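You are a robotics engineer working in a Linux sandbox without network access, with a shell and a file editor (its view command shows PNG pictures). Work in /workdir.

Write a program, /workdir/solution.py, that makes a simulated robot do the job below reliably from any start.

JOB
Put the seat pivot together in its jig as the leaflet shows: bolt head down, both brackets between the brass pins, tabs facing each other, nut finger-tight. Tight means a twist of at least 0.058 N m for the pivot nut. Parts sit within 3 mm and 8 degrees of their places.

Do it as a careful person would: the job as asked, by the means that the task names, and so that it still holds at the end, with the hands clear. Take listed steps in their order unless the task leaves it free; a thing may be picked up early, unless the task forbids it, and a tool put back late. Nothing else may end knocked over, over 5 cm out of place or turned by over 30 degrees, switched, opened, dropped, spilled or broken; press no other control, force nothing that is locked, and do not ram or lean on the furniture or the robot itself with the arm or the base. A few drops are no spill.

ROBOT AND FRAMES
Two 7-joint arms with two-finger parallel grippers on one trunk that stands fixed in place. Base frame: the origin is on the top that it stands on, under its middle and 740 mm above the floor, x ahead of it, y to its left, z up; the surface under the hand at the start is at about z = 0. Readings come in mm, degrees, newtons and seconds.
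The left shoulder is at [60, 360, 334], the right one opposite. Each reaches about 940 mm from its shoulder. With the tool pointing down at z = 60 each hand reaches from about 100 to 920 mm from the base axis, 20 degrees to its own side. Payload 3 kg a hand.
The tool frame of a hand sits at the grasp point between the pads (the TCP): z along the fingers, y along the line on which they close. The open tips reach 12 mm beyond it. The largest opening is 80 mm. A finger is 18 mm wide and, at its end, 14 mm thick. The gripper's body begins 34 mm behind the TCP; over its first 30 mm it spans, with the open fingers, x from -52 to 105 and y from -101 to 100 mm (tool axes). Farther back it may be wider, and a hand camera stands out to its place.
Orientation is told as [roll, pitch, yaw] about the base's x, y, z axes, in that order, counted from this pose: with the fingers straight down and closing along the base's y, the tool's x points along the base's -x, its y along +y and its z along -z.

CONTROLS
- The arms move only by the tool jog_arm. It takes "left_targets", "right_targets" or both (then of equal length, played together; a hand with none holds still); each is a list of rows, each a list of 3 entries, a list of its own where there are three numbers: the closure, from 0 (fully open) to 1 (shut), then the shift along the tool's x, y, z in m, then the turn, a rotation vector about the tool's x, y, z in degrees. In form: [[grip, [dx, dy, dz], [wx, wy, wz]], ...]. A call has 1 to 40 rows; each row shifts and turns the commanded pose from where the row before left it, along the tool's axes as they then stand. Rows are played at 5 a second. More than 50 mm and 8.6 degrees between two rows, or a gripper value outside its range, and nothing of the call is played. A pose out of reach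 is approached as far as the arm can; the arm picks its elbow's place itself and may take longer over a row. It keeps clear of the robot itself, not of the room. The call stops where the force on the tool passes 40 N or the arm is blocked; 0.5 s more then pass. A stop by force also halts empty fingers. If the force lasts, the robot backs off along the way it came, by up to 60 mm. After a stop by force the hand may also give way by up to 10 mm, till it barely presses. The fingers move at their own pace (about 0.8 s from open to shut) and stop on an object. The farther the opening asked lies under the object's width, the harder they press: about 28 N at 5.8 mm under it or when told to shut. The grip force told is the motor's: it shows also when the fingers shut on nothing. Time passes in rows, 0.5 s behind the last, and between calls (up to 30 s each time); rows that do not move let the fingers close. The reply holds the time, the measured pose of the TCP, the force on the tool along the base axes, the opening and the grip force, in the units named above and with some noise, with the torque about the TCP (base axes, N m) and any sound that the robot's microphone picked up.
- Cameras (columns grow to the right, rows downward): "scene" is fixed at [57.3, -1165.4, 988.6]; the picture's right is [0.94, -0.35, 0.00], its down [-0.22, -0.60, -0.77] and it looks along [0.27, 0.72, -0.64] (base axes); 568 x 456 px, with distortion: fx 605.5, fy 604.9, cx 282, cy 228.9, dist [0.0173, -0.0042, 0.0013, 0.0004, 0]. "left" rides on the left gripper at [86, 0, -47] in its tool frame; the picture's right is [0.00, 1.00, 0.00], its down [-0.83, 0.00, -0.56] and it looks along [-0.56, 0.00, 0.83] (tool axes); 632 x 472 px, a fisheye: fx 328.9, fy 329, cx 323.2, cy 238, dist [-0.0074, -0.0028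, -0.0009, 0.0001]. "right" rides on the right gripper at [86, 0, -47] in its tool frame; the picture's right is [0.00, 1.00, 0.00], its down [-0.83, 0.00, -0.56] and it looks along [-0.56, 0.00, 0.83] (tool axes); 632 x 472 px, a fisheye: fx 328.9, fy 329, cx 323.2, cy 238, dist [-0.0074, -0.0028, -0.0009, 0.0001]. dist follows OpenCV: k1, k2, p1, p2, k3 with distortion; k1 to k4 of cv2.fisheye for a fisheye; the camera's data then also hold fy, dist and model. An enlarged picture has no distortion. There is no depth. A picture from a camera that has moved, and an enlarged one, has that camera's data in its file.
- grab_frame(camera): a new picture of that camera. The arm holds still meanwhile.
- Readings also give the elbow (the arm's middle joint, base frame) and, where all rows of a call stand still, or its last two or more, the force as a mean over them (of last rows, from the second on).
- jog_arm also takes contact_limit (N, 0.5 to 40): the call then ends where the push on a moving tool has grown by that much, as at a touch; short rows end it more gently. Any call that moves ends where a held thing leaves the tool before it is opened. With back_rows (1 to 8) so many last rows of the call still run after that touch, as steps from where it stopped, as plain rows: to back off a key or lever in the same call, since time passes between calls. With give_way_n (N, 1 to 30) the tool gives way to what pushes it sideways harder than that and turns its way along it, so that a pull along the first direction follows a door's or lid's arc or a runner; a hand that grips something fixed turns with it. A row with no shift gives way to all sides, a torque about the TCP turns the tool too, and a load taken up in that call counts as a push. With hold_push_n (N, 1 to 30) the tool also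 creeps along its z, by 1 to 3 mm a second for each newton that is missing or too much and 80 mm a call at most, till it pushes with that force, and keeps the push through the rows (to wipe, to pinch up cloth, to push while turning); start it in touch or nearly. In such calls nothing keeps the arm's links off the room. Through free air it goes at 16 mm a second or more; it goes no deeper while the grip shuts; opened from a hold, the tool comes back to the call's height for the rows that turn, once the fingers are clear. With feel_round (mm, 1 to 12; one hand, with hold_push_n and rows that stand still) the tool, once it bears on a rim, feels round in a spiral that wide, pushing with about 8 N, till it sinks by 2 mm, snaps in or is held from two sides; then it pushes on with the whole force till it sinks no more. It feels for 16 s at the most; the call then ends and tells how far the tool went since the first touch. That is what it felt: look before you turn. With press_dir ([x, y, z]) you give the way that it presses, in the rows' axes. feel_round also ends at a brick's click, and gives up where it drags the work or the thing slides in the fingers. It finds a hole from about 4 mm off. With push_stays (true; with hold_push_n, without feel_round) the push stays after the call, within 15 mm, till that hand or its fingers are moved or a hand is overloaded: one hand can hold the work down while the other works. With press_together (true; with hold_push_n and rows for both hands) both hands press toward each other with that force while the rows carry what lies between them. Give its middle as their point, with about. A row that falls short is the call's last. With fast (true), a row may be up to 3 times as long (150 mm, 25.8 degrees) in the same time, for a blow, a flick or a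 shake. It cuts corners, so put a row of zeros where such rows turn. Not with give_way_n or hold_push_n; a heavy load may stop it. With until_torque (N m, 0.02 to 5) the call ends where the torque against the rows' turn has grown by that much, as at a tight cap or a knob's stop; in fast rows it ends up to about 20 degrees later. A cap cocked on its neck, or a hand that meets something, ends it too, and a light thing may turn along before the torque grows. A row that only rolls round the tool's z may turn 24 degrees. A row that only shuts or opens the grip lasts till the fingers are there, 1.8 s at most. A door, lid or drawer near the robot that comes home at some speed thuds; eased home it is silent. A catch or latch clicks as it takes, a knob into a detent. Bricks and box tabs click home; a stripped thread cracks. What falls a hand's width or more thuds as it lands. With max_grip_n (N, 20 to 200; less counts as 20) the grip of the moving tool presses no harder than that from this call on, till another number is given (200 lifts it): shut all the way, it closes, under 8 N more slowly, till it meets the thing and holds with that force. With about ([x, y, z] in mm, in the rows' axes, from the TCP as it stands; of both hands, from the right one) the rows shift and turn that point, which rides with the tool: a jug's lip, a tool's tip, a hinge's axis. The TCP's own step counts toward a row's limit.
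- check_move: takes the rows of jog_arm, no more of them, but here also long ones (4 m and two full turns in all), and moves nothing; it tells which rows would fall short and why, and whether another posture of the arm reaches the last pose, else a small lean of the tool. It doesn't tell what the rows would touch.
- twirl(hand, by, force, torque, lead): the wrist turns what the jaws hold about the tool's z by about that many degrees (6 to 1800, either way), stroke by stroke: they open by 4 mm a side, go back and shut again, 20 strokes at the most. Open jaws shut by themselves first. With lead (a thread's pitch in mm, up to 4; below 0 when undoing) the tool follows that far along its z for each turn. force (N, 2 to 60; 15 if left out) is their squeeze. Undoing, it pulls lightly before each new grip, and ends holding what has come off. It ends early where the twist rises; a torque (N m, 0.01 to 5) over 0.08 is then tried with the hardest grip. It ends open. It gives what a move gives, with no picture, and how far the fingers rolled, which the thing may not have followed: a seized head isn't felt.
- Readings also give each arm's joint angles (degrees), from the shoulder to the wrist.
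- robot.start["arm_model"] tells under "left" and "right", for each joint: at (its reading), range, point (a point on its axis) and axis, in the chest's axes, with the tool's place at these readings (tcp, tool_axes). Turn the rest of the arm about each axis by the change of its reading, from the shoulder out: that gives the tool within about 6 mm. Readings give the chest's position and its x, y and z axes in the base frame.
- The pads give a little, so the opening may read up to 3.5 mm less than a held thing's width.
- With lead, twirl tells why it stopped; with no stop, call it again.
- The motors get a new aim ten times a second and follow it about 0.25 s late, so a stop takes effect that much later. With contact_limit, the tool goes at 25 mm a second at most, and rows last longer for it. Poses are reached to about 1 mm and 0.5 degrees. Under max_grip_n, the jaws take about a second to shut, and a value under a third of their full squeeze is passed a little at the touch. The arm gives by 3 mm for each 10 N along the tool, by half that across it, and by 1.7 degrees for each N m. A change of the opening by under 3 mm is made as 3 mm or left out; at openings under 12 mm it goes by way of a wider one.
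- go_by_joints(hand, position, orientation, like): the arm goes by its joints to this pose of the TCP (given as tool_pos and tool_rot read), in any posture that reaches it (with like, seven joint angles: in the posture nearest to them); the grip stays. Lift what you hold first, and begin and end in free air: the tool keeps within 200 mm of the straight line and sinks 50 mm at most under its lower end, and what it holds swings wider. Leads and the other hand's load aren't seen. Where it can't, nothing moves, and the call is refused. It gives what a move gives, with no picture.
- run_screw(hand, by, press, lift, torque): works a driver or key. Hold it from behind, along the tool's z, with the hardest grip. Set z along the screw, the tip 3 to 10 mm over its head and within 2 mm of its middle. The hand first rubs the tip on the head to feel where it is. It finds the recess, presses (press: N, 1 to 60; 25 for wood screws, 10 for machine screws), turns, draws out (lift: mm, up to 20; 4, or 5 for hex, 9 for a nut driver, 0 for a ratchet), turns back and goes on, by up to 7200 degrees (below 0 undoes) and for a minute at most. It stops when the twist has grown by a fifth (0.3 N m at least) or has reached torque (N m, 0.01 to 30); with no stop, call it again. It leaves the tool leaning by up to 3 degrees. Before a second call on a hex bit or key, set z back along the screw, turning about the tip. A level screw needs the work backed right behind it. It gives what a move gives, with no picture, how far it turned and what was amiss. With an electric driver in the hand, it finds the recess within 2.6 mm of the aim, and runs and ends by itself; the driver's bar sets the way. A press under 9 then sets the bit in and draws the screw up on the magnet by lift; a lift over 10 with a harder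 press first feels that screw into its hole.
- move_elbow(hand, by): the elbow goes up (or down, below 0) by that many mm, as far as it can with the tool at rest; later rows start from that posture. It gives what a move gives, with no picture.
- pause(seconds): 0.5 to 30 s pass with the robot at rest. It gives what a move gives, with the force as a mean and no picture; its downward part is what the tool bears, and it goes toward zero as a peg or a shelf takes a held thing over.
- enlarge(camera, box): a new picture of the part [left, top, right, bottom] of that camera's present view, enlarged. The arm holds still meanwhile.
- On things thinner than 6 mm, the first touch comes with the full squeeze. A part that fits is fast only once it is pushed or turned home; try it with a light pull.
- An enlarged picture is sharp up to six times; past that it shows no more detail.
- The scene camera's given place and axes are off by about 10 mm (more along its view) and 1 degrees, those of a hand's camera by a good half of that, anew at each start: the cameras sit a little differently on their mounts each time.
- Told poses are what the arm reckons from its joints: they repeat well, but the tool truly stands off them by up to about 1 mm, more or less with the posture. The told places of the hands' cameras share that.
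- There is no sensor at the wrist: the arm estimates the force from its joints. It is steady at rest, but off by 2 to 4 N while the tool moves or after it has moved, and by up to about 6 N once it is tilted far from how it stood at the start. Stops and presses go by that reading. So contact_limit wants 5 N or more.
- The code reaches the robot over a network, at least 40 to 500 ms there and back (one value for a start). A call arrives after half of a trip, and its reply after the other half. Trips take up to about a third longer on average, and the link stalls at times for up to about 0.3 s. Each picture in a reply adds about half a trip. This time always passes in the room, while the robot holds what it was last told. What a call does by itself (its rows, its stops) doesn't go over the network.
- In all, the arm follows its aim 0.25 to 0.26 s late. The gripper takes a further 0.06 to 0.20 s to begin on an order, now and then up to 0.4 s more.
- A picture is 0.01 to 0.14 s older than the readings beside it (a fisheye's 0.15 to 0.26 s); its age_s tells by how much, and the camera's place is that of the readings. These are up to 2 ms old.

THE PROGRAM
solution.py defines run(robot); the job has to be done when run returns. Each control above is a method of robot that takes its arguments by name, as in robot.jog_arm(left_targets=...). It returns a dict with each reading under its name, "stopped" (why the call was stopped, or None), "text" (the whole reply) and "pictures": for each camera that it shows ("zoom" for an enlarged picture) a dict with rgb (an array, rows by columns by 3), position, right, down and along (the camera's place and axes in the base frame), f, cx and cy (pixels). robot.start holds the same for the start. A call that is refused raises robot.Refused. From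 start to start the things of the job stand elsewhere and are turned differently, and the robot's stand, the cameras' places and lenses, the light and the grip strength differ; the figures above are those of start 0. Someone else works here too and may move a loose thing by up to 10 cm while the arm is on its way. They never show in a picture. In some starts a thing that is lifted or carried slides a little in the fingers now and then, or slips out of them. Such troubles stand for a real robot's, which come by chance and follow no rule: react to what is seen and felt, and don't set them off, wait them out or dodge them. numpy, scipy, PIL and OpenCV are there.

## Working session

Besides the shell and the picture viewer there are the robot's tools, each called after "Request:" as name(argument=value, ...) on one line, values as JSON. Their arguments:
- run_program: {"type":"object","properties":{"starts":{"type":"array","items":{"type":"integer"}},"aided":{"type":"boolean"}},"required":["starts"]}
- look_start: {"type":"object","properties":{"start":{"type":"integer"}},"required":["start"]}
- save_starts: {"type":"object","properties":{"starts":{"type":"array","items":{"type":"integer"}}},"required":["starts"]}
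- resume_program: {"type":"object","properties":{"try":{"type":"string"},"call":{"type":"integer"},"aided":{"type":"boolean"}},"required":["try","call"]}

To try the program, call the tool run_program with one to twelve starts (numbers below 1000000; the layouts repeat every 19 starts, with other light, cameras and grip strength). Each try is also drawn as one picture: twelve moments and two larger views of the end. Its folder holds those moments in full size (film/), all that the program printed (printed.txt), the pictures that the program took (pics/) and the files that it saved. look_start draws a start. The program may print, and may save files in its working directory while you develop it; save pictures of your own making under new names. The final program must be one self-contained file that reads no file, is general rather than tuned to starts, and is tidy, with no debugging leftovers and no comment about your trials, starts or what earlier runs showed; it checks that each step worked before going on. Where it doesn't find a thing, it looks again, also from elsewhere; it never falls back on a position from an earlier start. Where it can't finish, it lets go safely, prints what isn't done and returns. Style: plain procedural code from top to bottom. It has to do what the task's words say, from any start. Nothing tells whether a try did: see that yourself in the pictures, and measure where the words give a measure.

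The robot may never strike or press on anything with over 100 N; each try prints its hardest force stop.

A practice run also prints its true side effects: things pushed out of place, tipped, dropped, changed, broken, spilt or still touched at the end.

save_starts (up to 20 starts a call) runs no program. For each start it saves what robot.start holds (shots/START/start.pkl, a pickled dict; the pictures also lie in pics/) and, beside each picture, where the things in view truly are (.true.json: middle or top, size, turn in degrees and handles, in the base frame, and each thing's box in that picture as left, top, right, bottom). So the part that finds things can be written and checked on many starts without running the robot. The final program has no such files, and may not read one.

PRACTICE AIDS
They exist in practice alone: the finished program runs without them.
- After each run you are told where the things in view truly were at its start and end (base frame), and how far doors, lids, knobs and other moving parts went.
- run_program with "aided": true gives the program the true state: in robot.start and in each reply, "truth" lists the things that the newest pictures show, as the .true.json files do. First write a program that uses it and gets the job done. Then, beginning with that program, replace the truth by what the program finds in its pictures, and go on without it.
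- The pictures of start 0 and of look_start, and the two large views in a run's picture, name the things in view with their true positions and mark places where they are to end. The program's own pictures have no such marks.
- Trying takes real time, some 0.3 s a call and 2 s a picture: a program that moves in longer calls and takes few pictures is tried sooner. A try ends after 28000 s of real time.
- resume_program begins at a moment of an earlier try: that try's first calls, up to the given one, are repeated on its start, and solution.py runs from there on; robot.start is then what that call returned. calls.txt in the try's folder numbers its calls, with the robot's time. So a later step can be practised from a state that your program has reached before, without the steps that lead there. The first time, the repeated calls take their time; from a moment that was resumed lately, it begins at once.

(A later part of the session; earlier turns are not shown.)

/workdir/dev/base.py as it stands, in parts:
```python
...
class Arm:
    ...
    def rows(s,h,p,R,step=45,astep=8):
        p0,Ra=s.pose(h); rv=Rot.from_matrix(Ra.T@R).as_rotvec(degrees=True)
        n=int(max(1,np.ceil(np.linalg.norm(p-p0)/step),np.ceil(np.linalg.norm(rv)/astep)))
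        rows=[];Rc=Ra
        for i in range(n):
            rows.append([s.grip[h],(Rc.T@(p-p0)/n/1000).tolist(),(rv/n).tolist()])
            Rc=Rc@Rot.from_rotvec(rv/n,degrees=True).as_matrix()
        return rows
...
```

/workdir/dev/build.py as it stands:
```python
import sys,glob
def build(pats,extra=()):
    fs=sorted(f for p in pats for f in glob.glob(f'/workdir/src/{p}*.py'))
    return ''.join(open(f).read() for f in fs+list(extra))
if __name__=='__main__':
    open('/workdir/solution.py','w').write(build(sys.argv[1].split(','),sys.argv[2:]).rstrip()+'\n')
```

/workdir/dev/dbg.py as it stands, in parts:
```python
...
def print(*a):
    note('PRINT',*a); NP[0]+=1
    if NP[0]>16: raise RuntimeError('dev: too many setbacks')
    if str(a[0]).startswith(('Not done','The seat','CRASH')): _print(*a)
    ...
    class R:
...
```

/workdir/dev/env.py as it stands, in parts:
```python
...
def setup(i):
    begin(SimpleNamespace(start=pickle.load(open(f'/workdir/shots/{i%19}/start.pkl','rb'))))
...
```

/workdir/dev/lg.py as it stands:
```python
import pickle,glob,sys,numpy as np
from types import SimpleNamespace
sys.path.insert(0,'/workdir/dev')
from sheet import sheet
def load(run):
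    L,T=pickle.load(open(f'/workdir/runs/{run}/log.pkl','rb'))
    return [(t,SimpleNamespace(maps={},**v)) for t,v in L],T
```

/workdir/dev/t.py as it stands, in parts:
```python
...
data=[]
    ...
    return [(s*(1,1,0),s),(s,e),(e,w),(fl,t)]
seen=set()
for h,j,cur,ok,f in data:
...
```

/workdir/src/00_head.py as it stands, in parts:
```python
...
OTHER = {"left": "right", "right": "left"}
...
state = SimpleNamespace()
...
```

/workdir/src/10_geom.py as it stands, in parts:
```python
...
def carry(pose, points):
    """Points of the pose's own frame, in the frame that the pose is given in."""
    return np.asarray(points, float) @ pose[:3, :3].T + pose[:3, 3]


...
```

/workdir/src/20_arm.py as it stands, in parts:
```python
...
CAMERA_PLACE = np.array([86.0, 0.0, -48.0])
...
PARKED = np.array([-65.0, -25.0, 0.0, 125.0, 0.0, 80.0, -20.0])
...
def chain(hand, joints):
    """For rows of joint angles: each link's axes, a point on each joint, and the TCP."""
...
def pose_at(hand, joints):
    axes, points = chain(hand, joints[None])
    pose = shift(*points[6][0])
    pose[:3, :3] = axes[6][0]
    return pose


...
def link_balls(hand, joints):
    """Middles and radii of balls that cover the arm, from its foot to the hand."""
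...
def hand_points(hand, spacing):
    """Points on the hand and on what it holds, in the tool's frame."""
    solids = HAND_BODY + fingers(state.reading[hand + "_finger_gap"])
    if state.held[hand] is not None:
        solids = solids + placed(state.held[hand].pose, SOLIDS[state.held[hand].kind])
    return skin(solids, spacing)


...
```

```bash
cd /workdir && sed -n '18,22p;33,37p;45,70p' runs/027_start8/notes.txt | cut -c1-230
```

```text
c101 167s  depth 4.60
c102 169s  seated -0.00 [ 0.06 -0.2   0.78] [0.3, 2.6, 4.9]
c105 172s [7] jig 0.72 [ 369.63 -179.24   -0.83] -89.68
c106 172s [8] on bolt bolt 0.64 1.03 [ 0.38 -0.82] 0.00
c106 172s  ===== fit lower bracket cpu 81 real 428
c116 190s  PRINT Trying another view: the left hand did not get there: None
c120 200s  refused [  71.3   56.1    0.7   39.9  -11.1   60.9 -155. ] [  72.16   65.7    -2.17   52.63  -11.21   38.84 -151.  ] [ 354.71 -449.36  124.35]
c120 200s  refused [  71.3   56.1    0.7   39.9  -11.1   60.9 -155. ] [  71.73   60.9    -0.73   46.26  -11.16   49.87 -153.  ] [ 357.6  -457.61  226.9 ]
c122 203s  PRINT Trying another view: the left hand did not get there: None
c122 203s  PRINT Could not look at a lower bracket: no place to look from
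c131 222s  STOPPED jog_arm stopped in row 2 (right hand): the arm was blocked; the commanded pose is now the measured [ 44.1  73.1  55.6  54.  -37.7  66.8  94.4] [-63.3 -25.1  -1.5 125.   -0.4  79.9 -19.6] 
c131 222s  PRINT Trying another view: the left hand did not get there: stopped in row 2 (right hand): the arm was blocked; the commanded pose is now the measured one
c131 222s  refused [ 44.1  73.1  55.6  54.  -37.7  66.8  94.4] [ 54.2   70.44  34.81  53.5  -28.17  56.74   6.06] [ 286.44 -415.75   82.73]
c131 222s  refused [ 44.1  73.1  55.6  54.  -37.7  66.8  94.4] [ 49.71  71.62  44.05  53.72 -32.4   61.21  45.32] [ 278.59 -412.04  101.5 ]
c131 222s  refused [ 44.1  73.1  55.6  54.  -37.7  66.8  94.4] [ 46.34  72.51  50.98  53.89 -35.58  64.56  74.77] [ 277.27 -409.38  121.86]
c132 224s  jogged [ -4.64   8.59  17.52  -1.29 -19.42   5.64   4.63]
c132 224s  refused [ 41.7  81.1  68.5  52.6 -55.   70.2  79.4] [ 59.81  68.96  23.25  53.23 -22.87  51.15 -43.02] [ 304.01 -422.33   74.55]
c132 224s  refused [ 41.7  81.1  68.5  52.6 -55.   70.2  79.4] [ 53.08  70.73  37.12  53.56 -29.23  57.86  15.87] [ 283.89 -414.75   86.46]
c132 224s  refused [ 41.7  81.1  68.5  52.6 -55.   70.2  79.4] [ 48.59  71.92  46.36  53.78 -33.46  62.33  55.14] [ 277.68 -411.18  107.73]
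c133 226s  STOPPED jog_arm stopped in row 2 (left hand): the arm was blocked (arm near the other arm); the commanded  [ 41.7  81.   68.3  52.7 -54.8  70.1  79.4] [-63.3 -25.1  -1.5 125.   -0.4  79.9 -19.6] 
c133 226s  PRINT Trying another view: the left hand did not get there: stopped in row 2 (left hand): the arm was blocked (arm near the other arm); the commanded pose is now the measured one
c133 226s  PRINT Could not look at a lower bracket: no place to look from
c134 227s  STOPPED go_by_joints stopped (right hand): the arm was blocked; the commanded pose is now the measured one [ 41.8  79.9  68.2  52.1 -54.2  71.4  79.3] [-63.3 -25.1  -1.5 125.   -0.4  79.9 -19.6] [47.31007735493842, 70.7
c134 227s  PRINT Trying another view: the left arm was stopped: stopped (right hand): the arm was blocked; the commanded pose is now the measured one
c134 227s  PRINT Could not look at a lower bracket: no place to look from
c145 246s [9] upper bracket [0.59, 0.73, 0.48, 0.45] [ 399.22 -588.13    4.79] 16.55
c152 260s [10] lower bracket [0.25, 0.25, 0.26, 0.26] [ 497.37 -334.31   60.31] 138.25
c152 260s  PRINT Looking for the lower bracket again
c179 330s  refused [ 60.9  61.9  14.6  54.5  12.8  57.5 101. ] [ 58.31  57.66  24.59  58.94 -22.36  67.53  31.  ] [ 296.97 -380.65  156.39]
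c179 330s  refused [ 60.9  61.9  14.6  54.5  12.8  57.5 101. ] [59.42 59.48 20.31 57.04 -7.29 63.23 61.  ] [ 292.04 -395.94  145.9 ]
c179 330s  refused [ 60.9  61.9  14.6  54.5  12.8  57.5 101. ] [60.16 60.69 17.45 55.77  2.75 60.37 81.  ] [ 293.22 -407.6   142.78]
c180 334s  jogged [-12.26   6.71  25.15  -0.77 -26.65   1.93   9.8 ]
c180 334s  refused [ 47.9  67.4  42.6  55.  -23.9  62.3  90.8] [ 58.31  57.66  24.59  58.94 -22.36  67.53  31.  ] [ 296.97 -380.65  156.39]
c180 334s  refused [ 47.9  67.4  42.6  55.  -23.9  62.3  90.8] [ 59.05  58.87  21.74  57.67 -12.32  64.66  51.  ] [ 292.83 -390.47  148.55]
c180 334s  refused [ 47.9  67.4  42.6  55.  -23.9  62.3  90.8] [59.42 59.48 20.31 57.04 -7.29 63.23 61.  ] [ 292.04 -395.94  145.9 ]
c181 337s  jogged [-20.72  29.22  68.39  -4.24 -71.21  20.57  17.8 ]
```

```bash
cd /workdir && python3 - <<'E'
import cv2,glob
f=sorted(glob.glob('runs/027_start8/film/*'))
print(f)
im=[cv2.imread(x) for x in f[-1:]]
cv2.imwrite('v/a.png',im[0]); print(im[0].shape)
E
```

```text
['runs/027_start8/film/00_0s.png', 'runs/027_start8/film/01_22s.png', 'runs/027_start8/film/02_48s.png', 'runs/027_start8/film/03_72s.png', 'runs/027_start8/film/04_92s.png', 'runs/027_start8/film/05_153s.png', 'runs/027_start8/film/06_180s.png', 'runs/027_start8/film/07_226s.png', 'runs/027_start8/film/08_267s.png', 'runs/027_start8/film/09_356s.png', 'runs/027_start8/film/10_417s.png', 'runs/027_start8/film/11_524s.png']
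(400, 640, 3)
```

View /workdir/v/a.png

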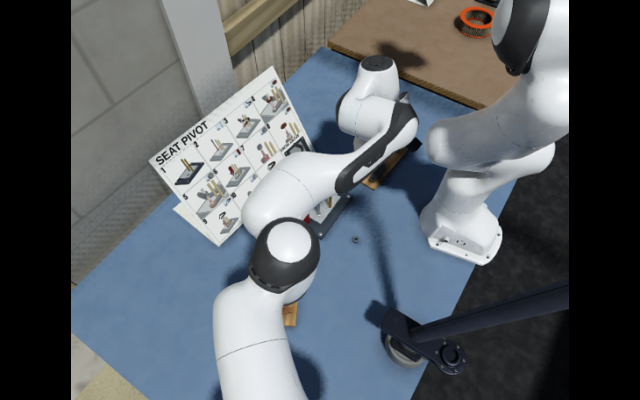

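```bash
cd /workdir && python3 - <<'E'
s=open('dev/t.py').read()
s=s[:s.index('seen=set()')]+'''
for o in pickle.load(open('/workdir/runs/024_start7/out.pkl','rb')):
    hand,j,tw,r,rn,ok,got=o
    data.append((hand,j,j,int(np.abs(got-j).max()<6),'    exp'))
data+=[('left',np.array(j),np.array(j),1,'    acc') for j in ([67.1,35.9,-2.6,93.6,2.2,50.9,38.7],[78.7,29.7,-5.6,78.5,-21.4,67.5,-93.6])]
pickle.dump(data,open('/workdir/dev/cache/refusals.pkl','wb'))
def gaps(h,j):
    m,r=link_balls(h,j[None]); m=m[0]; t=link_balls(OTHER[h],PARKED[None])[0][0]
    tool=carry(pose_at(h,j),hand_points(h,25))
    G=np.linalg.norm(m[:,None]-t,axis=2)-r[:,None]-r; i,k=np.unravel_index(G.argmin(),G.shape)
    H=(np.linalg.norm(tool[:,None]-t,axis=2)-r).min()
    S=np.linalg.norm(m[12:,None]-m[:7],axis=2)-r[12:,None]-r[:7]; SH=(np.linalg.norm(tool[:,None]-m[:7],axis=2)-r[:7]).min()
    return int(G.min()),(int(i),int(k)),int(H),int(S.min()),int(SH)
seen=set(); rows=[]
for h,j,cur,ok,f in data:
    k=(h,tuple(np.round(j[:6]/10)),ok)
    if k in seen: continue
    seen.add(k); g=gaps(h,j); rows.append((min(g[0],g[2],g[3],g[4]),ok,h[0],f[4:],j.round().astype(int).tolist(),g))
for r in sorted(rows):
    if r[0]<90: print(*r)
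'''
open('dev/t.py','w').write(s)
E
python3 dev/t.py | cut -c1-120
```

```text
-13 0 r start9 [-104, -92, 61, 163, 42, 116, -55] (271, (7, 6), 657, 99, -13)
-7 0 r start9 [-98, -89, 59, 163, 41, 113, -49] (246, (7, 6), 650, 105, -7)
-5 0 r start1 [40, 45, 40, 83, -4, 67, 75] (63, (12, 3), -5, 392, 442)
-3 0 l start19 [48, 19, 30, 128, -12, 12, -185] (53, (15, 4), -3, 315, 426)
-1 0 l start9 [38, 46, 42, 84, -6, 67, 75] (78, (15, 4), -1, 391, 441)
0 0 l exp [73, 44, 6, 76, -13, 47, 29] (1, (15, 4), 0, 398, 508)
0 0 l exp [78, 52, -12, 60, 33, 81, 57] (65, (13, 4), 0, 400, 453)
0 0 l start19 [40, 16, 38, 121, 19, 54, 66] (58, (15, 4), 0, 329, 360)
1 0 l exp [68, 34, 7, 91, 9, 45, -49] (53, (15, 4), 1, 382, 470)
1 0 l exp [96, 47, -30, 66, 7, 71, 89] (24, (13, 4), 1, 404, 453)
1 0 r start1 [42, 35, 34, 100, 7, 41, 105] (56, (12, 3), 1, 372, 447)
2 0 l start19 [39, 13, 36, 116, 19, 61, 65] (81, (15, 4), 2, 338, 365)
3 0 l exp [33, 46, 46, 86, 17, 58, 83] (116, (15, 4), 3, 385, 448)
3 0 l exp [34, 26, 40, 109, 11, 46, 91] (98, (15, 4), 3, 354, 422)
3 0 l exp [73, 38, 0, 79, -2, 108, -3] (50, (15, 4), 3, 396, 352)
4 0 l exp [67, 57, 15, 57, 34, 46, 103] (16, (13, 4), 4, 401, 490)
5 1 r exp [-24, -84, 65, 169, 43, 102, -59] (291, (11, 6), 425, 73, 5)
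8 0 l exp [67, 53, 15, 66, -30, 60, 81] (8, (13, 4), 43, 405, 469)
9 1 r start9 [52, 30, 26, 100, -16, 54, 84] (34, (15, 3), 9, 366, 431)
10 0 l exp [63, 11, 13, 123, -4, 46, 67] (64, (15, 4), 10, 332, 389)
10 0 l exp [76, 54, -13, 64, 44, 96, 43] (89, (13, 4), 10, 396, 435)
12 0 l exp [46, 49, 30, 74, 17, 84, 57] (111, (15, 4), 12, 396, 436)
12 0 l exp [86, 54, -21, 53, 24, 62, -27] (38, (13, 4), 12, 404, 502)
13 0 l exp [78, 44, -9, 70, 34, 61, 97] (72, (13, 4), 13, 394, 464)
16 0 l exp [67, 38, 6, 88, 9, 76, 27] (52, (15, 4), 16, 385, 434)
16 1 r exp [38, -55, -35, 169, -31, 89, 1] (498, (4, 6), 546, 83, 16)
17 1 l exp [62, 22, 11, 115, -28, 40, 85] (43, (15, 4), 17, 348, 421)
17 1 r exp [28, -36, 42, 169, 13, 86, -21] (295, (12, 6), 362, 88, 17)
18 0 l exp [71, 49, 9, 65, -19, 55, 45] (21, (13, 4), 18, 405, 493)
18 1 l exp [43, 46, 37, 81, -6, 103, 29] (69, (15, 4), 18, 395, 369)
18 1 r exp [22, -38, 30, 169, -159, -23, 5] (382, (13, 6), 377, 18, 48)
19 0 l exp [134, 13, -60, 124, -3, 42, 65] (73, (14, 6), 19, 312, 352)
20 0 l exp [82, 13, -10, 115, 3, 52, 47] (82, (15, 4), 20, 347, 419)
20 1 r exp [51, -62, -53, 169, -32, 88, 41] (506, (4, 6), 531, 67, 20)
21 1 l exp [68, 66, 11, 41, 37, 68, 89] (48, (13, 4), 21, 403, 468)
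21 1 r exp [135, -59, -52, 169, -55, 111, -9] (272, (14, 6), 320, 47, 21)
22 0 l exp [89, 43, -21, 73, 16, 67, 19] (45, (13, 4), 22, 397, 473)
22 0 l start22 [60, 5, 17, 124, -2, 51, -193] (88, (15, 4), 22, 331, 414)
23 0 l exp [93, 17, -21, 113, 24, 59, -125] (72, (15, 4), 23, 342, 407)
23 0 l start9 [49, 46, 28, 81, -5, 64, -6] (80, (15, 4), 23, 394, 463)
24 0 l start22 [58, 4, 18, 125, -1, 51, -123] (94, (14, 6), 24, 328, 373)
25 0 l start9 [47, 59, 40, 71, -19, 85, 42] (63, (15, 4), 25, 402, 443)
25 0 r start1 [33, 53, 54, 88, -46, 64, 97] (37, (15, 3), 25, 373, 441)
26 0 l start22 [59, 4, 17, 125, -2, 51, -153] (92, (14, 6), 26, 329, 409)
26 1 l exp [74, 24, -4, 102, 2, 54, 93] (79, (15, 4), 26, 368, 426)
27 0 l start9 [47, 46, 32, 82, -5, 64, 14] (80, (15, 4), 27, 393, 462)
27 1 l exp [58, 48, 20, 63, -2, 93, 31] (79, (15, 4), 27, 406, 425)
28 0 l start9 [50, 56, 34, 71, -14, 84, 40] (62, (13, 4), 28, 402, 443)
28 0 r exp [48, -92, -83, 168, -65, 110, 51] (504, (4, 6), 625, 28, 41)
29 1 r start9 [-90, 23, 71, 170, 108, -33, -9] (540, (3, 6), 698, 52, 29)
31 0 l exp [76, 31, -3, 88, 2, 62, -103] (53, (15, 4), 31, 387, 441)
31 0 l start9 [41, 63, 51, 70, -29, 87, 47] (62, (15, 4), 31, 402, 444)
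31 1 r exp [26, -60, -57, 169, -35, 84, 43] (493, (4, 6), 643, 60, 31)
32 0 l start1 [80, 36, -6, 80, -24, 60, -93] (32, (15, 4), 47, 395, 453)
32 0 r start1 [36, 60, 50, 84, -41, 63, 85] (34, (12, 3), 32, 379, 449)
32 1 l exp [51, 21, 22, 108, 2, 41, -39] (90, (15, 4), 32, 360, 454)
32 1 l start22 [48, 4, 28, 126, -2, 51, -103] (96, (14, 6), 32, 327, 350)
32 1 r exp [12, -92, -53, 169, -47, 112, -151] (489, (4, 6), 680, 52, 32)
33 1 r exp [126, -88, -70, 168, -59, 102, -131] (315, (14, 6), 334, 33, 83)
34 0 r start1 [42, 59, 40, 80, -25, 60, 69] (34, (12, 3), 40, 387, 458)
34 0 r start9 [53, 35, 24, 102, -18, 47, 85] (34, (15, 3), 41, 363, 436)
35 0 l start9 [50, 45, 26, 86, 6, 62, 67] (85, (15, 4), 35, 389, 447)
36 0 l start9 [55, 45, 22, 79, -4, 64, -46] (79, (15, 4), 36, 396, 464)
36 0 r start1 [33, 56, 54, 88, -49, 62, 99] (36, (14, 3), 37, 372, 444)
36 1 r exp [157, -49, -66, 168, -62, 100, -5] (282, (14, 6), 288, 36, 64)
36 1 r start1 [29, 61, 61, 87, -57, 66, 102] (36, (14, 3), 37, 371, 442)
37 0 l start1 [77, 33, -4, 86, -22, 57, -85] (37, (15, 4), 55, 389, 449)
37 0 l start9 [46, 47, 31, 86, 2, 61, 69] (84, (15, 4), 37, 389, 446)
37 1 l exp [66, 48, 7, 64, 21, 58, 107] (91, (13, 4), 37, 401, 472)
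37 1 l exp [71, 63, -3, 41, 49, 69, 91] (84, (13, 4), 37, 401, 468)
37 1 r exp [-33, -30, -2, 169, -9, 85, -7] (439, (8, 7), 664, 111, 37)
37 1 r exp [42, -94, -67, 167, -68, 124, 1] (501, (4, 6), 667, 37, 42)
39 0 l start10 [78, 47, -8, 72, 7, 62, 69] (47, (13, 4), 39, 401, 461)
41 1 l exp [36, 51, 46, 80, 11, 42, 103] (121, (13, 4), 41, 393, 473)
42 1 r exp [46, -62, -66, 167, -57, 112, 5] (503, (4, 6), 637, 42, 46)
44 0 l start1 [74, 31, -2, 91, -20, 54, -77] (44, (15, 4), 62, 383, 444)
44 0 l start9 [44, 47, 35, 83, -5, 64, 34] (79, (15, 4), 44, 392, 470)
44 0 l start9 [69, 44, 4, 73, -3, 63, -157] (69, (13, 4), 44, 401, 500)
44 1 l start19 [59, 29, 17, 127, -19, 2, -179] (68, (15, 4), 44, 324, 445)
45 1 l exp [72, 29, -9, 94, 29, 70, 55] (137, (15, 4), 45, 370, 429)
46 0 l exp [69, 29, 4, 110, 36, 27, 105] (84, (15, 4), 46, 341, 445)
46 1 l exp [142, 10, -68, 135, -63, 33, -67] (99, (15, 4), 46, 254, 290)
46 1 r exp [-20, -80, 65, 169, 67, 110, 9] (279, (11, 6), 362, 73, 46)
46 1 r exp [102, -41, -21, 169, -40, 92, -25] (257, (14, 6), 318, 89, 46)
47 0 l start1 [48, 59, 33, 76, -25, 55, 105] (78, (14, 4), 47, 399, 463)
47 0 l start1 [51, 58, 28, 76, -20, 54, 102] (78, (14, 4), 47, 398, 464)
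47 0 l start9 [56, 45, 20, 78, -4, 64, -56] (79, (15, 4), 47, 397, 457)
47 1 l start19 [43, 27, 33, 120, 14, 45, 63] (76, (15, 4), 47, 333, 388)
47 1 r exp [34, -44, -67, 167, -52, 95, 5] (496, (4, 6), 674, 47, 52)
48 0 l start1 [55, 56, 24, 76, -15, 53, 100] (78, (13, 4), 48, 398, 464)
51 0 l start1 [58, 55, 19, 77, -9, 52, 97] (76, (13, 4), 51, 398, 465)
52 0 l start9 [59, 50, 17, 72, 0, 81, 33] (71, (13, 4), 52, 401, 446)
52 1 l exp [21, 17, 47, 120, 16, 39, 101] (160, (15, 4), 52, 333, 384)
53 1 r exp [103, -45, -38, 169, -35, 79, -5] (281, (14, 6), 358, 76, 53)
55 0 l start1 [61, 53, 14, 77, -4, 51, 95] (73, (13, 4), 55, 398, 465)
55 1 r exp [2, -86, 63, 169, 50, 82, 53] (266, (12, 6), 341, 75, 55)
55 1 r exp [13, -70, -61, 167, -48, 88, -141] (489, (4, 6), 729, 55, 95)
56 1 l exp [45, 9, 26, 124, -5, 48, 37] (116, (15, 4), 56, 331, 371)
57 1 l exp [37, 21, 29, 111, 20, 49, 85] (159, (15, 4), 57, 348, 417)
58 0 l start19 [37, -78, -83, 170, -70, 102, 27] (498, (3, 6), 661, 59, 58)
58 1 r exp [-2, -43, 58, 169, 40, 73, -17] (295, (11, 6), 349, 76, 58)
59 0 l start10 [75, 44, -7, 77, 6, 59, 61] (70, (13, 4), 59, 397, 461)
59 0 l start19 [33, -73, -78, 170, -65, 96, 17] (496, (3, 6), 668, 61, 59)
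59 0 l start22 [47, -65, -79, 171, -75, 67, -53] (504, (3, 6), 668, 59, 76)
59 1 r exp [52, -28, 10, 167, -5, 85, -11] (307, (12, 6), 361, 117, 59)
60 0 l start8 [58, 58, 25, 59, -22, 68, 31] (60, (13, 4), 66, 407, 488)
61 0 l start8 [49, 72, 46, 54, -33, 62, 55] (82, (13, 4), 61, 408, 485)
62 0 l start22 [43, -62, -73, 170, -70, 66, -50] (501, (3, 6), 671, 62, 76)
62 0 l start8 [55, 59, 30, 59, -28, 69, 33] (62, (13, 4), 66, 407, 487)
62 0 l start8 [72, 61, -1, 46, -11, 50, -153] (62, (13, 4), 99, 408, 521)
65 0 l start24 [50, 1, 44, 139, -1, 40, 95] (66, (14, 6), 65, 248, 282)
65 0 l start8 [50, 72, 44, 54, -32, 61, 45] (80, (13, 4), 65, 408, 495)
65 0 l start8 [70, 61, 4, 46, -16, 50, -152] (65, (13, 4), 99, 408, 520)
65 1 l exp [80, 18, -11, 110, 4, 52, -115] (92, (15, 4), 65, 356, 418)
65 1 r exp [-1, -45, 23, 165, 27, 83, 17] (394, (11, 6), 438, 127, 65)
66 0 l start8 [46, 73, 51, 54, -36, 65, 75] (87, (13, 4), 66, 408, 473)
66 1 l exp [117, 34, -50, 114, 16, 50, 103] (66, (14, 4), 95, 344, 401)
66 1 r exp [-10, -83, 69, 169, 68, 87, 29] (269, (11, 6), 354, 71, 66)
66 1 r exp [4, -69, 55, 168, 37, 72, 75] (283, (12, 6), 345, 82, 66)
67 0 l start8 [72, 66, -2, 53, -11, 39, -151] (67, (13, 4), 117, 408, 526)
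67 1 l acc [79, 30, -6, 78, -21, 68, -94] (67, (14, 8), 75, 396, 446)
68 0 l start8 [70, 66, 2, 53, -16, 39, -149] (68, (14, 4), 116, 408, 525)
69 0 l start8 [57, 60, 26, 58, -17, 66, 50] (69, (13, 4), 69, 408, 481)
69 0 l start8 [60, 59, 20, 57, -11, 65, 50] (69, (13, 4), 69, 408, 480)
70 1 l exp [-16, 4, 88, 140, -13, 15, -169] (135, (15, 4), 70, 222, 347)
70 1 r exp [1, -56, -45, 169, -36, 79, -165] (488, (4, 6), 714, 70, 99)
70 1 r exp [51, -30, 20, 164, -5, 88, -19] (269, (14, 6), 353, 123, 70)
70 1 r exp [88, -40, 5, 168, -31, 83, -39] (242, (14, 6), 284, 89, 70)
71 0 l start9 [58, 45, 17, 77, -4, 64, -77] (78, (15, 4), 71, 397, 451)
71 1 l exp [60, 32, 3, 91, 29, 91, 37] (142, (15, 4), 71, 373, 409)
72 0 l start9 [65, 44, 9, 74, -3, 64, -127] (72, (13, 4), 78, 400, 465)
73 0 l start8 [61, 59, 18, 57, -5, 64, 60] (73, (13, 4), 73, 408, 474)
73 1 r exp [52, -31, -4, 162, 17, 90, 21] (327, (12, 6), 326, 159, 73)
73 1 r start1 [-24, 11, -40, 156, -156, -22, -84] (494, (4, 6), 727, 93, 73)
74 0 l start8 [60, 69, 23, 53, -23, 51, -43] (74, (13, 4), 82, 408, 496)
74 1 l exp [95, 12, -30, 125, 43, 48, 71] (168, (15, 4), 74, 290, 356)
74 1 r exp [40, -19, -7, 163, -5, 81, -1] (395, (12, 6), 412, 155, 74)
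75 1 r exp [-15, -81, 63, 169, 61, 86, -3] (275, (11, 6), 371, 75, 79)
76 0 l start8 [54, 70, 35, 54, -28, 57, 6] (76, (13, 4), 76, 408, 508)
76 0 l start9 [61, 45, 14, 76, -4, 64, -97] (76, (13, 4), 81, 398, 452)
77 1 r exp [-8, -49, 43, 167, 47, 82, 21] (335, (11, 6), 389, 99, 77)
80 1 r exp [-3, -61, 55, 168, 51, 68, 25] (289, (11, 6), 359, 80, 93)
81 0 l start10 [73, 41, -6, 83, 5, 56, 54] (92, (13, 4), 81, 392, 462)
81 1 l start19 [11, -45, -47, 170, -38, 63, -42] (489, (3, 6), 689, 81, 90)
81 1 r exp [5, -42, 10, 165, -5, 78, -25] (434, (11, 6), 509, 124, 81)
82 1 r exp [-9, -80, 74, 167, 62, 73, 43] (261, (11, 6), 346, 82, 84)
82 1 r exp [-4, -67, 50, 169, 47, 74, -181] (301, (11, 6), 371, 82, 113)
83 0 l start8 [62, 60, 14, 55, 7, 61, 79] (83, (13, 4), 85, 408, 471)
83 1 l exp [0, 24, 67, 128, 42, 29, 77] (200, (15, 4), 83, 258, 333)
83 1 r exp [18, -24, -7, 161, 7, 87, 11] (477, (11, 6), 488, 166, 83)
84 1 l exp [106, 14, -39, 121, 12, 49, 55] (125, (15, 4), 84, 327, 373)
85 0 l start8 [61, 61, 16, 56, 5, 60, 83] (85, (13, 4), 88, 408, 471)
85 1 l exp [42, 6, 23, 125, 28, 55, 69] (175, (15, 4), 85, 313, 350)
86 1 r exp [28, -35, 27, 158, 12, 79, -13] (276, (12, 6), 308, 159, 86)
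87 1 r start9 [-41, -61, 38, 160, 35, 84, 10] (289, (8, 6), 540, 141, 87)
```

```bash
cd /workdir && cat > dev/t2.py <<'E'
exec(open('/workdir/dev/env.py').read())
setup(0); state.things=[]
D=[d for d in pickle.load(open('/workdir/dev/cache/refusals.pkl','rb')) if d[4].strip()!='exp' and (d[3]==0 and np.abs(d[1]-d[2]).max()<25 or d[4].strip()=='acc')]
D=[(h,j,ok,PARKED) for h,j,_,ok,_ in D]
out=pickle.load(open('/workdir/runs/024_start7/out.pkl','rb')); print(out[0][5],out[0][2])
for hand,j,tw,r,rn,ok,got in out:
    if ok[0]: D.append((hand,j,int(bool(ok[1])),tw))
D.append(('left',np.array([63.9,61.6,9.1,54,18.5,58.2,98.8]),1,PARKED))
def segd(a,b,c,d):
    t=np.linspace(0,1,25)[:,None]; return np.linalg.norm((a+t*(b-a))[:,None]-(c+t*(d-c)),axis=2).min()
def segs(h,j):
    ax,p=chain(h,j[None]); s,e,w,t=p[0][0],p[3][0],p[4][0],p[6][0]; R=ax[6][0]; fl=t-R[:,2]*207; b=t-R[:,2]*70; c=t+R@CAMERA_PLACE
    return dict(col=(s*(1,1,0),s),sh=(s,s),up=(s,e),fore=(e,w),wrist=(w,w),link6=(w,fl),axis=(fl,t),bar=(b-80*R[:,1],b+80*R[:,1]),cam=(c,c))
F=[];Y=[]
for h,j,ok,tw in D:
    A=segs(h,j);B=segs(OTHER[h],tw); f={}
    for a in('fore','wrist','link6','axis','bar','cam'):
        for b in('col','sh','up'):
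            f[a+'-T'+b]=segd(*A[a],*B[b])
            if not(a=='fore' and b=='up'): f[a+'-O'+b]=segd(*A[a],*A[b])
    F.append(f);Y.append(ok)
Y=np.array(Y); print(len(Y),Y.sum())
left=Y==0
res=[]
for k in F[0]:
    x=np.array([f[k] for f in F]); th=x[Y==1].min(); res.append(((x[left]<th).sum(),k,int(th),np.sort(x[Y==1])[:4].round()))
for r in sorted(res,key=lambda r:-r[0])[:10]: print(r)
un=left.copy()
for k in F[0]:
    x=np.array([f[k] for f in F]); un&=x>=x[Y==1].min()
print('unexplained',un.sum(),'of',left.sum())
for i in np.nonzero(un)[0][:14]: print(D[i][0],D[i][1].round(),{k:int(F[i][k]) for k in('fore-Tcol','fore-Tup','axis-Tcol','bar-Tcol','cam-Tcol','wrist-Ocol')})
E
python3 dev/t2.py
```

```text
[True, False] [-63.2 -24.9  -1.3 124.9  -0.7  80.  -19.4]
155 67
(np.int64(36), 'cam-Tcol', 157, array([157., 164., 181., 186.]))
(np.int64(20), 'axis-Tsh', 204, array([205., 208., 224., 225.]))
(np.int64(13), 'cam-Tsh', 165, array([165., 169., 188., 191.]))
(np.int64(13), 'cam-Tup', 165, array([165., 169., 188., 191.]))
(np.int64(9), 'link6-Tcol', 208, array([208., 222., 250., 254.]))
(np.int64(9), 'link6-Tsh', 208, array([208., 222., 250., 254.]))
(np.int64(8), 'axis-Tcol', 171, array([172., 204., 208., 209.]))
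(np.int64(8), 'bar-Tcol', 137, array([137., 149., 158., 172.]))
(np.int64(7), 'fore-Tcol', 220, array([221., 254., 263., 266.]))
(np.int64(7), 'fore-Tsh', 220, array([221., 254., 263., 266.]))
unexplained 35 of 88
left [ 74.  31.  -2.  91. -20.  54. -77.] {'fore-Tcol': 243, 'fore-Tup': 223, 'axis-Tcol': 210, 'bar-Tcol': 233, 'cam-Tcol': 322, 'wrist-Ocol': 608}
left [73. 41. -6. 83.  5. 56. 54.] {'fore-Tcol': 267, 'fore-Tup': 264, 'axis-Tcol': 271, 'bar-Tcol': 251, 'cam-Tcol': 194, 'wrist-Ocol': 635}
left [75. 44. -7. 77.  6. 59. 61.] {'fore-Tcol': 245, 'fore-Tup': 241, 'axis-Tcol': 250, 'bar-Tcol': 245, 'cam-Tcol': 167, 'wrist-Ocol': 650}
left [  58.    4.   18.  125.   -1.   51. -123.] {'fore-Tcol': 331, 'fore-Tup': 285, 'axis-Tcol': 236, 'bar-Tcol': 160, 'cam-Tcol': 270, 'wrist-Ocol': 472}
left [  60.    5.   17.  124.   -2.   51. -193.] {'fore-Tcol': 324, 'fore-Tup': 278, 'axis-Tcol': 229, 'bar-Tcol': 194, 'cam-Tcol': 166, 'wrist-Ocol': 479}
left [ 50.   1.  44. 139.  -1.  40.  95.] {'fore-Tcol': 332, 'fore-Tup': 307, 'axis-Tcol': 238, 'bar-Tcol': 159, 'cam-Tcol': 264, 'wrist-Ocol': 404}
left [ 50.   1.  44. 139.  -1.  40.  95.] {'fore-Tcol': 332, 'fore-Tup': 307, 'axis-Tcol': 238, 'bar-Tcol': 159, 'cam-Tcol': 264, 'wrist-Ocol': 404}
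left [ 50.   1.  44. 139.  -1.  40.  95.] {'fore-Tcol': 332, 'fore-Tup': 307, 'axis-Tcol': 238, 'bar-Tcol': 159, 'cam-Tcol': 264, 'wrist-Ocol': 404}
left [ 49.   1.  45. 139.  -1.  40.  95.] {'fore-Tcol': 333, 'fore-Tup': 308, 'axis-Tcol': 238, 'bar-Tcol': 159, 'cam-Tcol': 264, 'wrist-Ocol': 403}
left [ 49.   1.  45. 139.  -1.  40.  95.] {'fore-Tcol': 333, 'fore-Tup': 308, 'axis-Tcol': 238, 'bar-Tcol': 159, 'cam-Tcol': 264, 'wrist-Ocol': 403}
left [62. 60. 14. 55.  7. 61. 79.] {'fore-Tcol': 257, 'fore-Tup': 257, 'axis-Tcol': 237, 'bar-Tcol': 234, 'cam-Tcol': 174, 'wrist-Ocol': 697}
left [  72.   66.   -2.   53.  -11.   39. -151.] {'fore-Tcol': 233, 'fore-Tup': 237, 'axis-Tcol': 239, 'bar-Tcol': 244, 'cam-Tcol': 357, 'wrist-Ocol': 699}
left [  72.   61.   -1.   46.  -11.   50. -153.] {'fore-Tcol': 234, 'fore-Tup': 230, 'axis-Tcol': 255, 'bar-Tcol': 251, 'cam-Tcol': 363, 'wrist-Ocol': 709}
left [62. 60. 14. 56.  6. 61. 80.] {'fore-Tcol': 258, 'fore-Tup': 258, 'axis-Tcol': 237, 'bar-Tcol': 234, 'cam-Tcol': 174, 'wrist-Ocol': 696}
```

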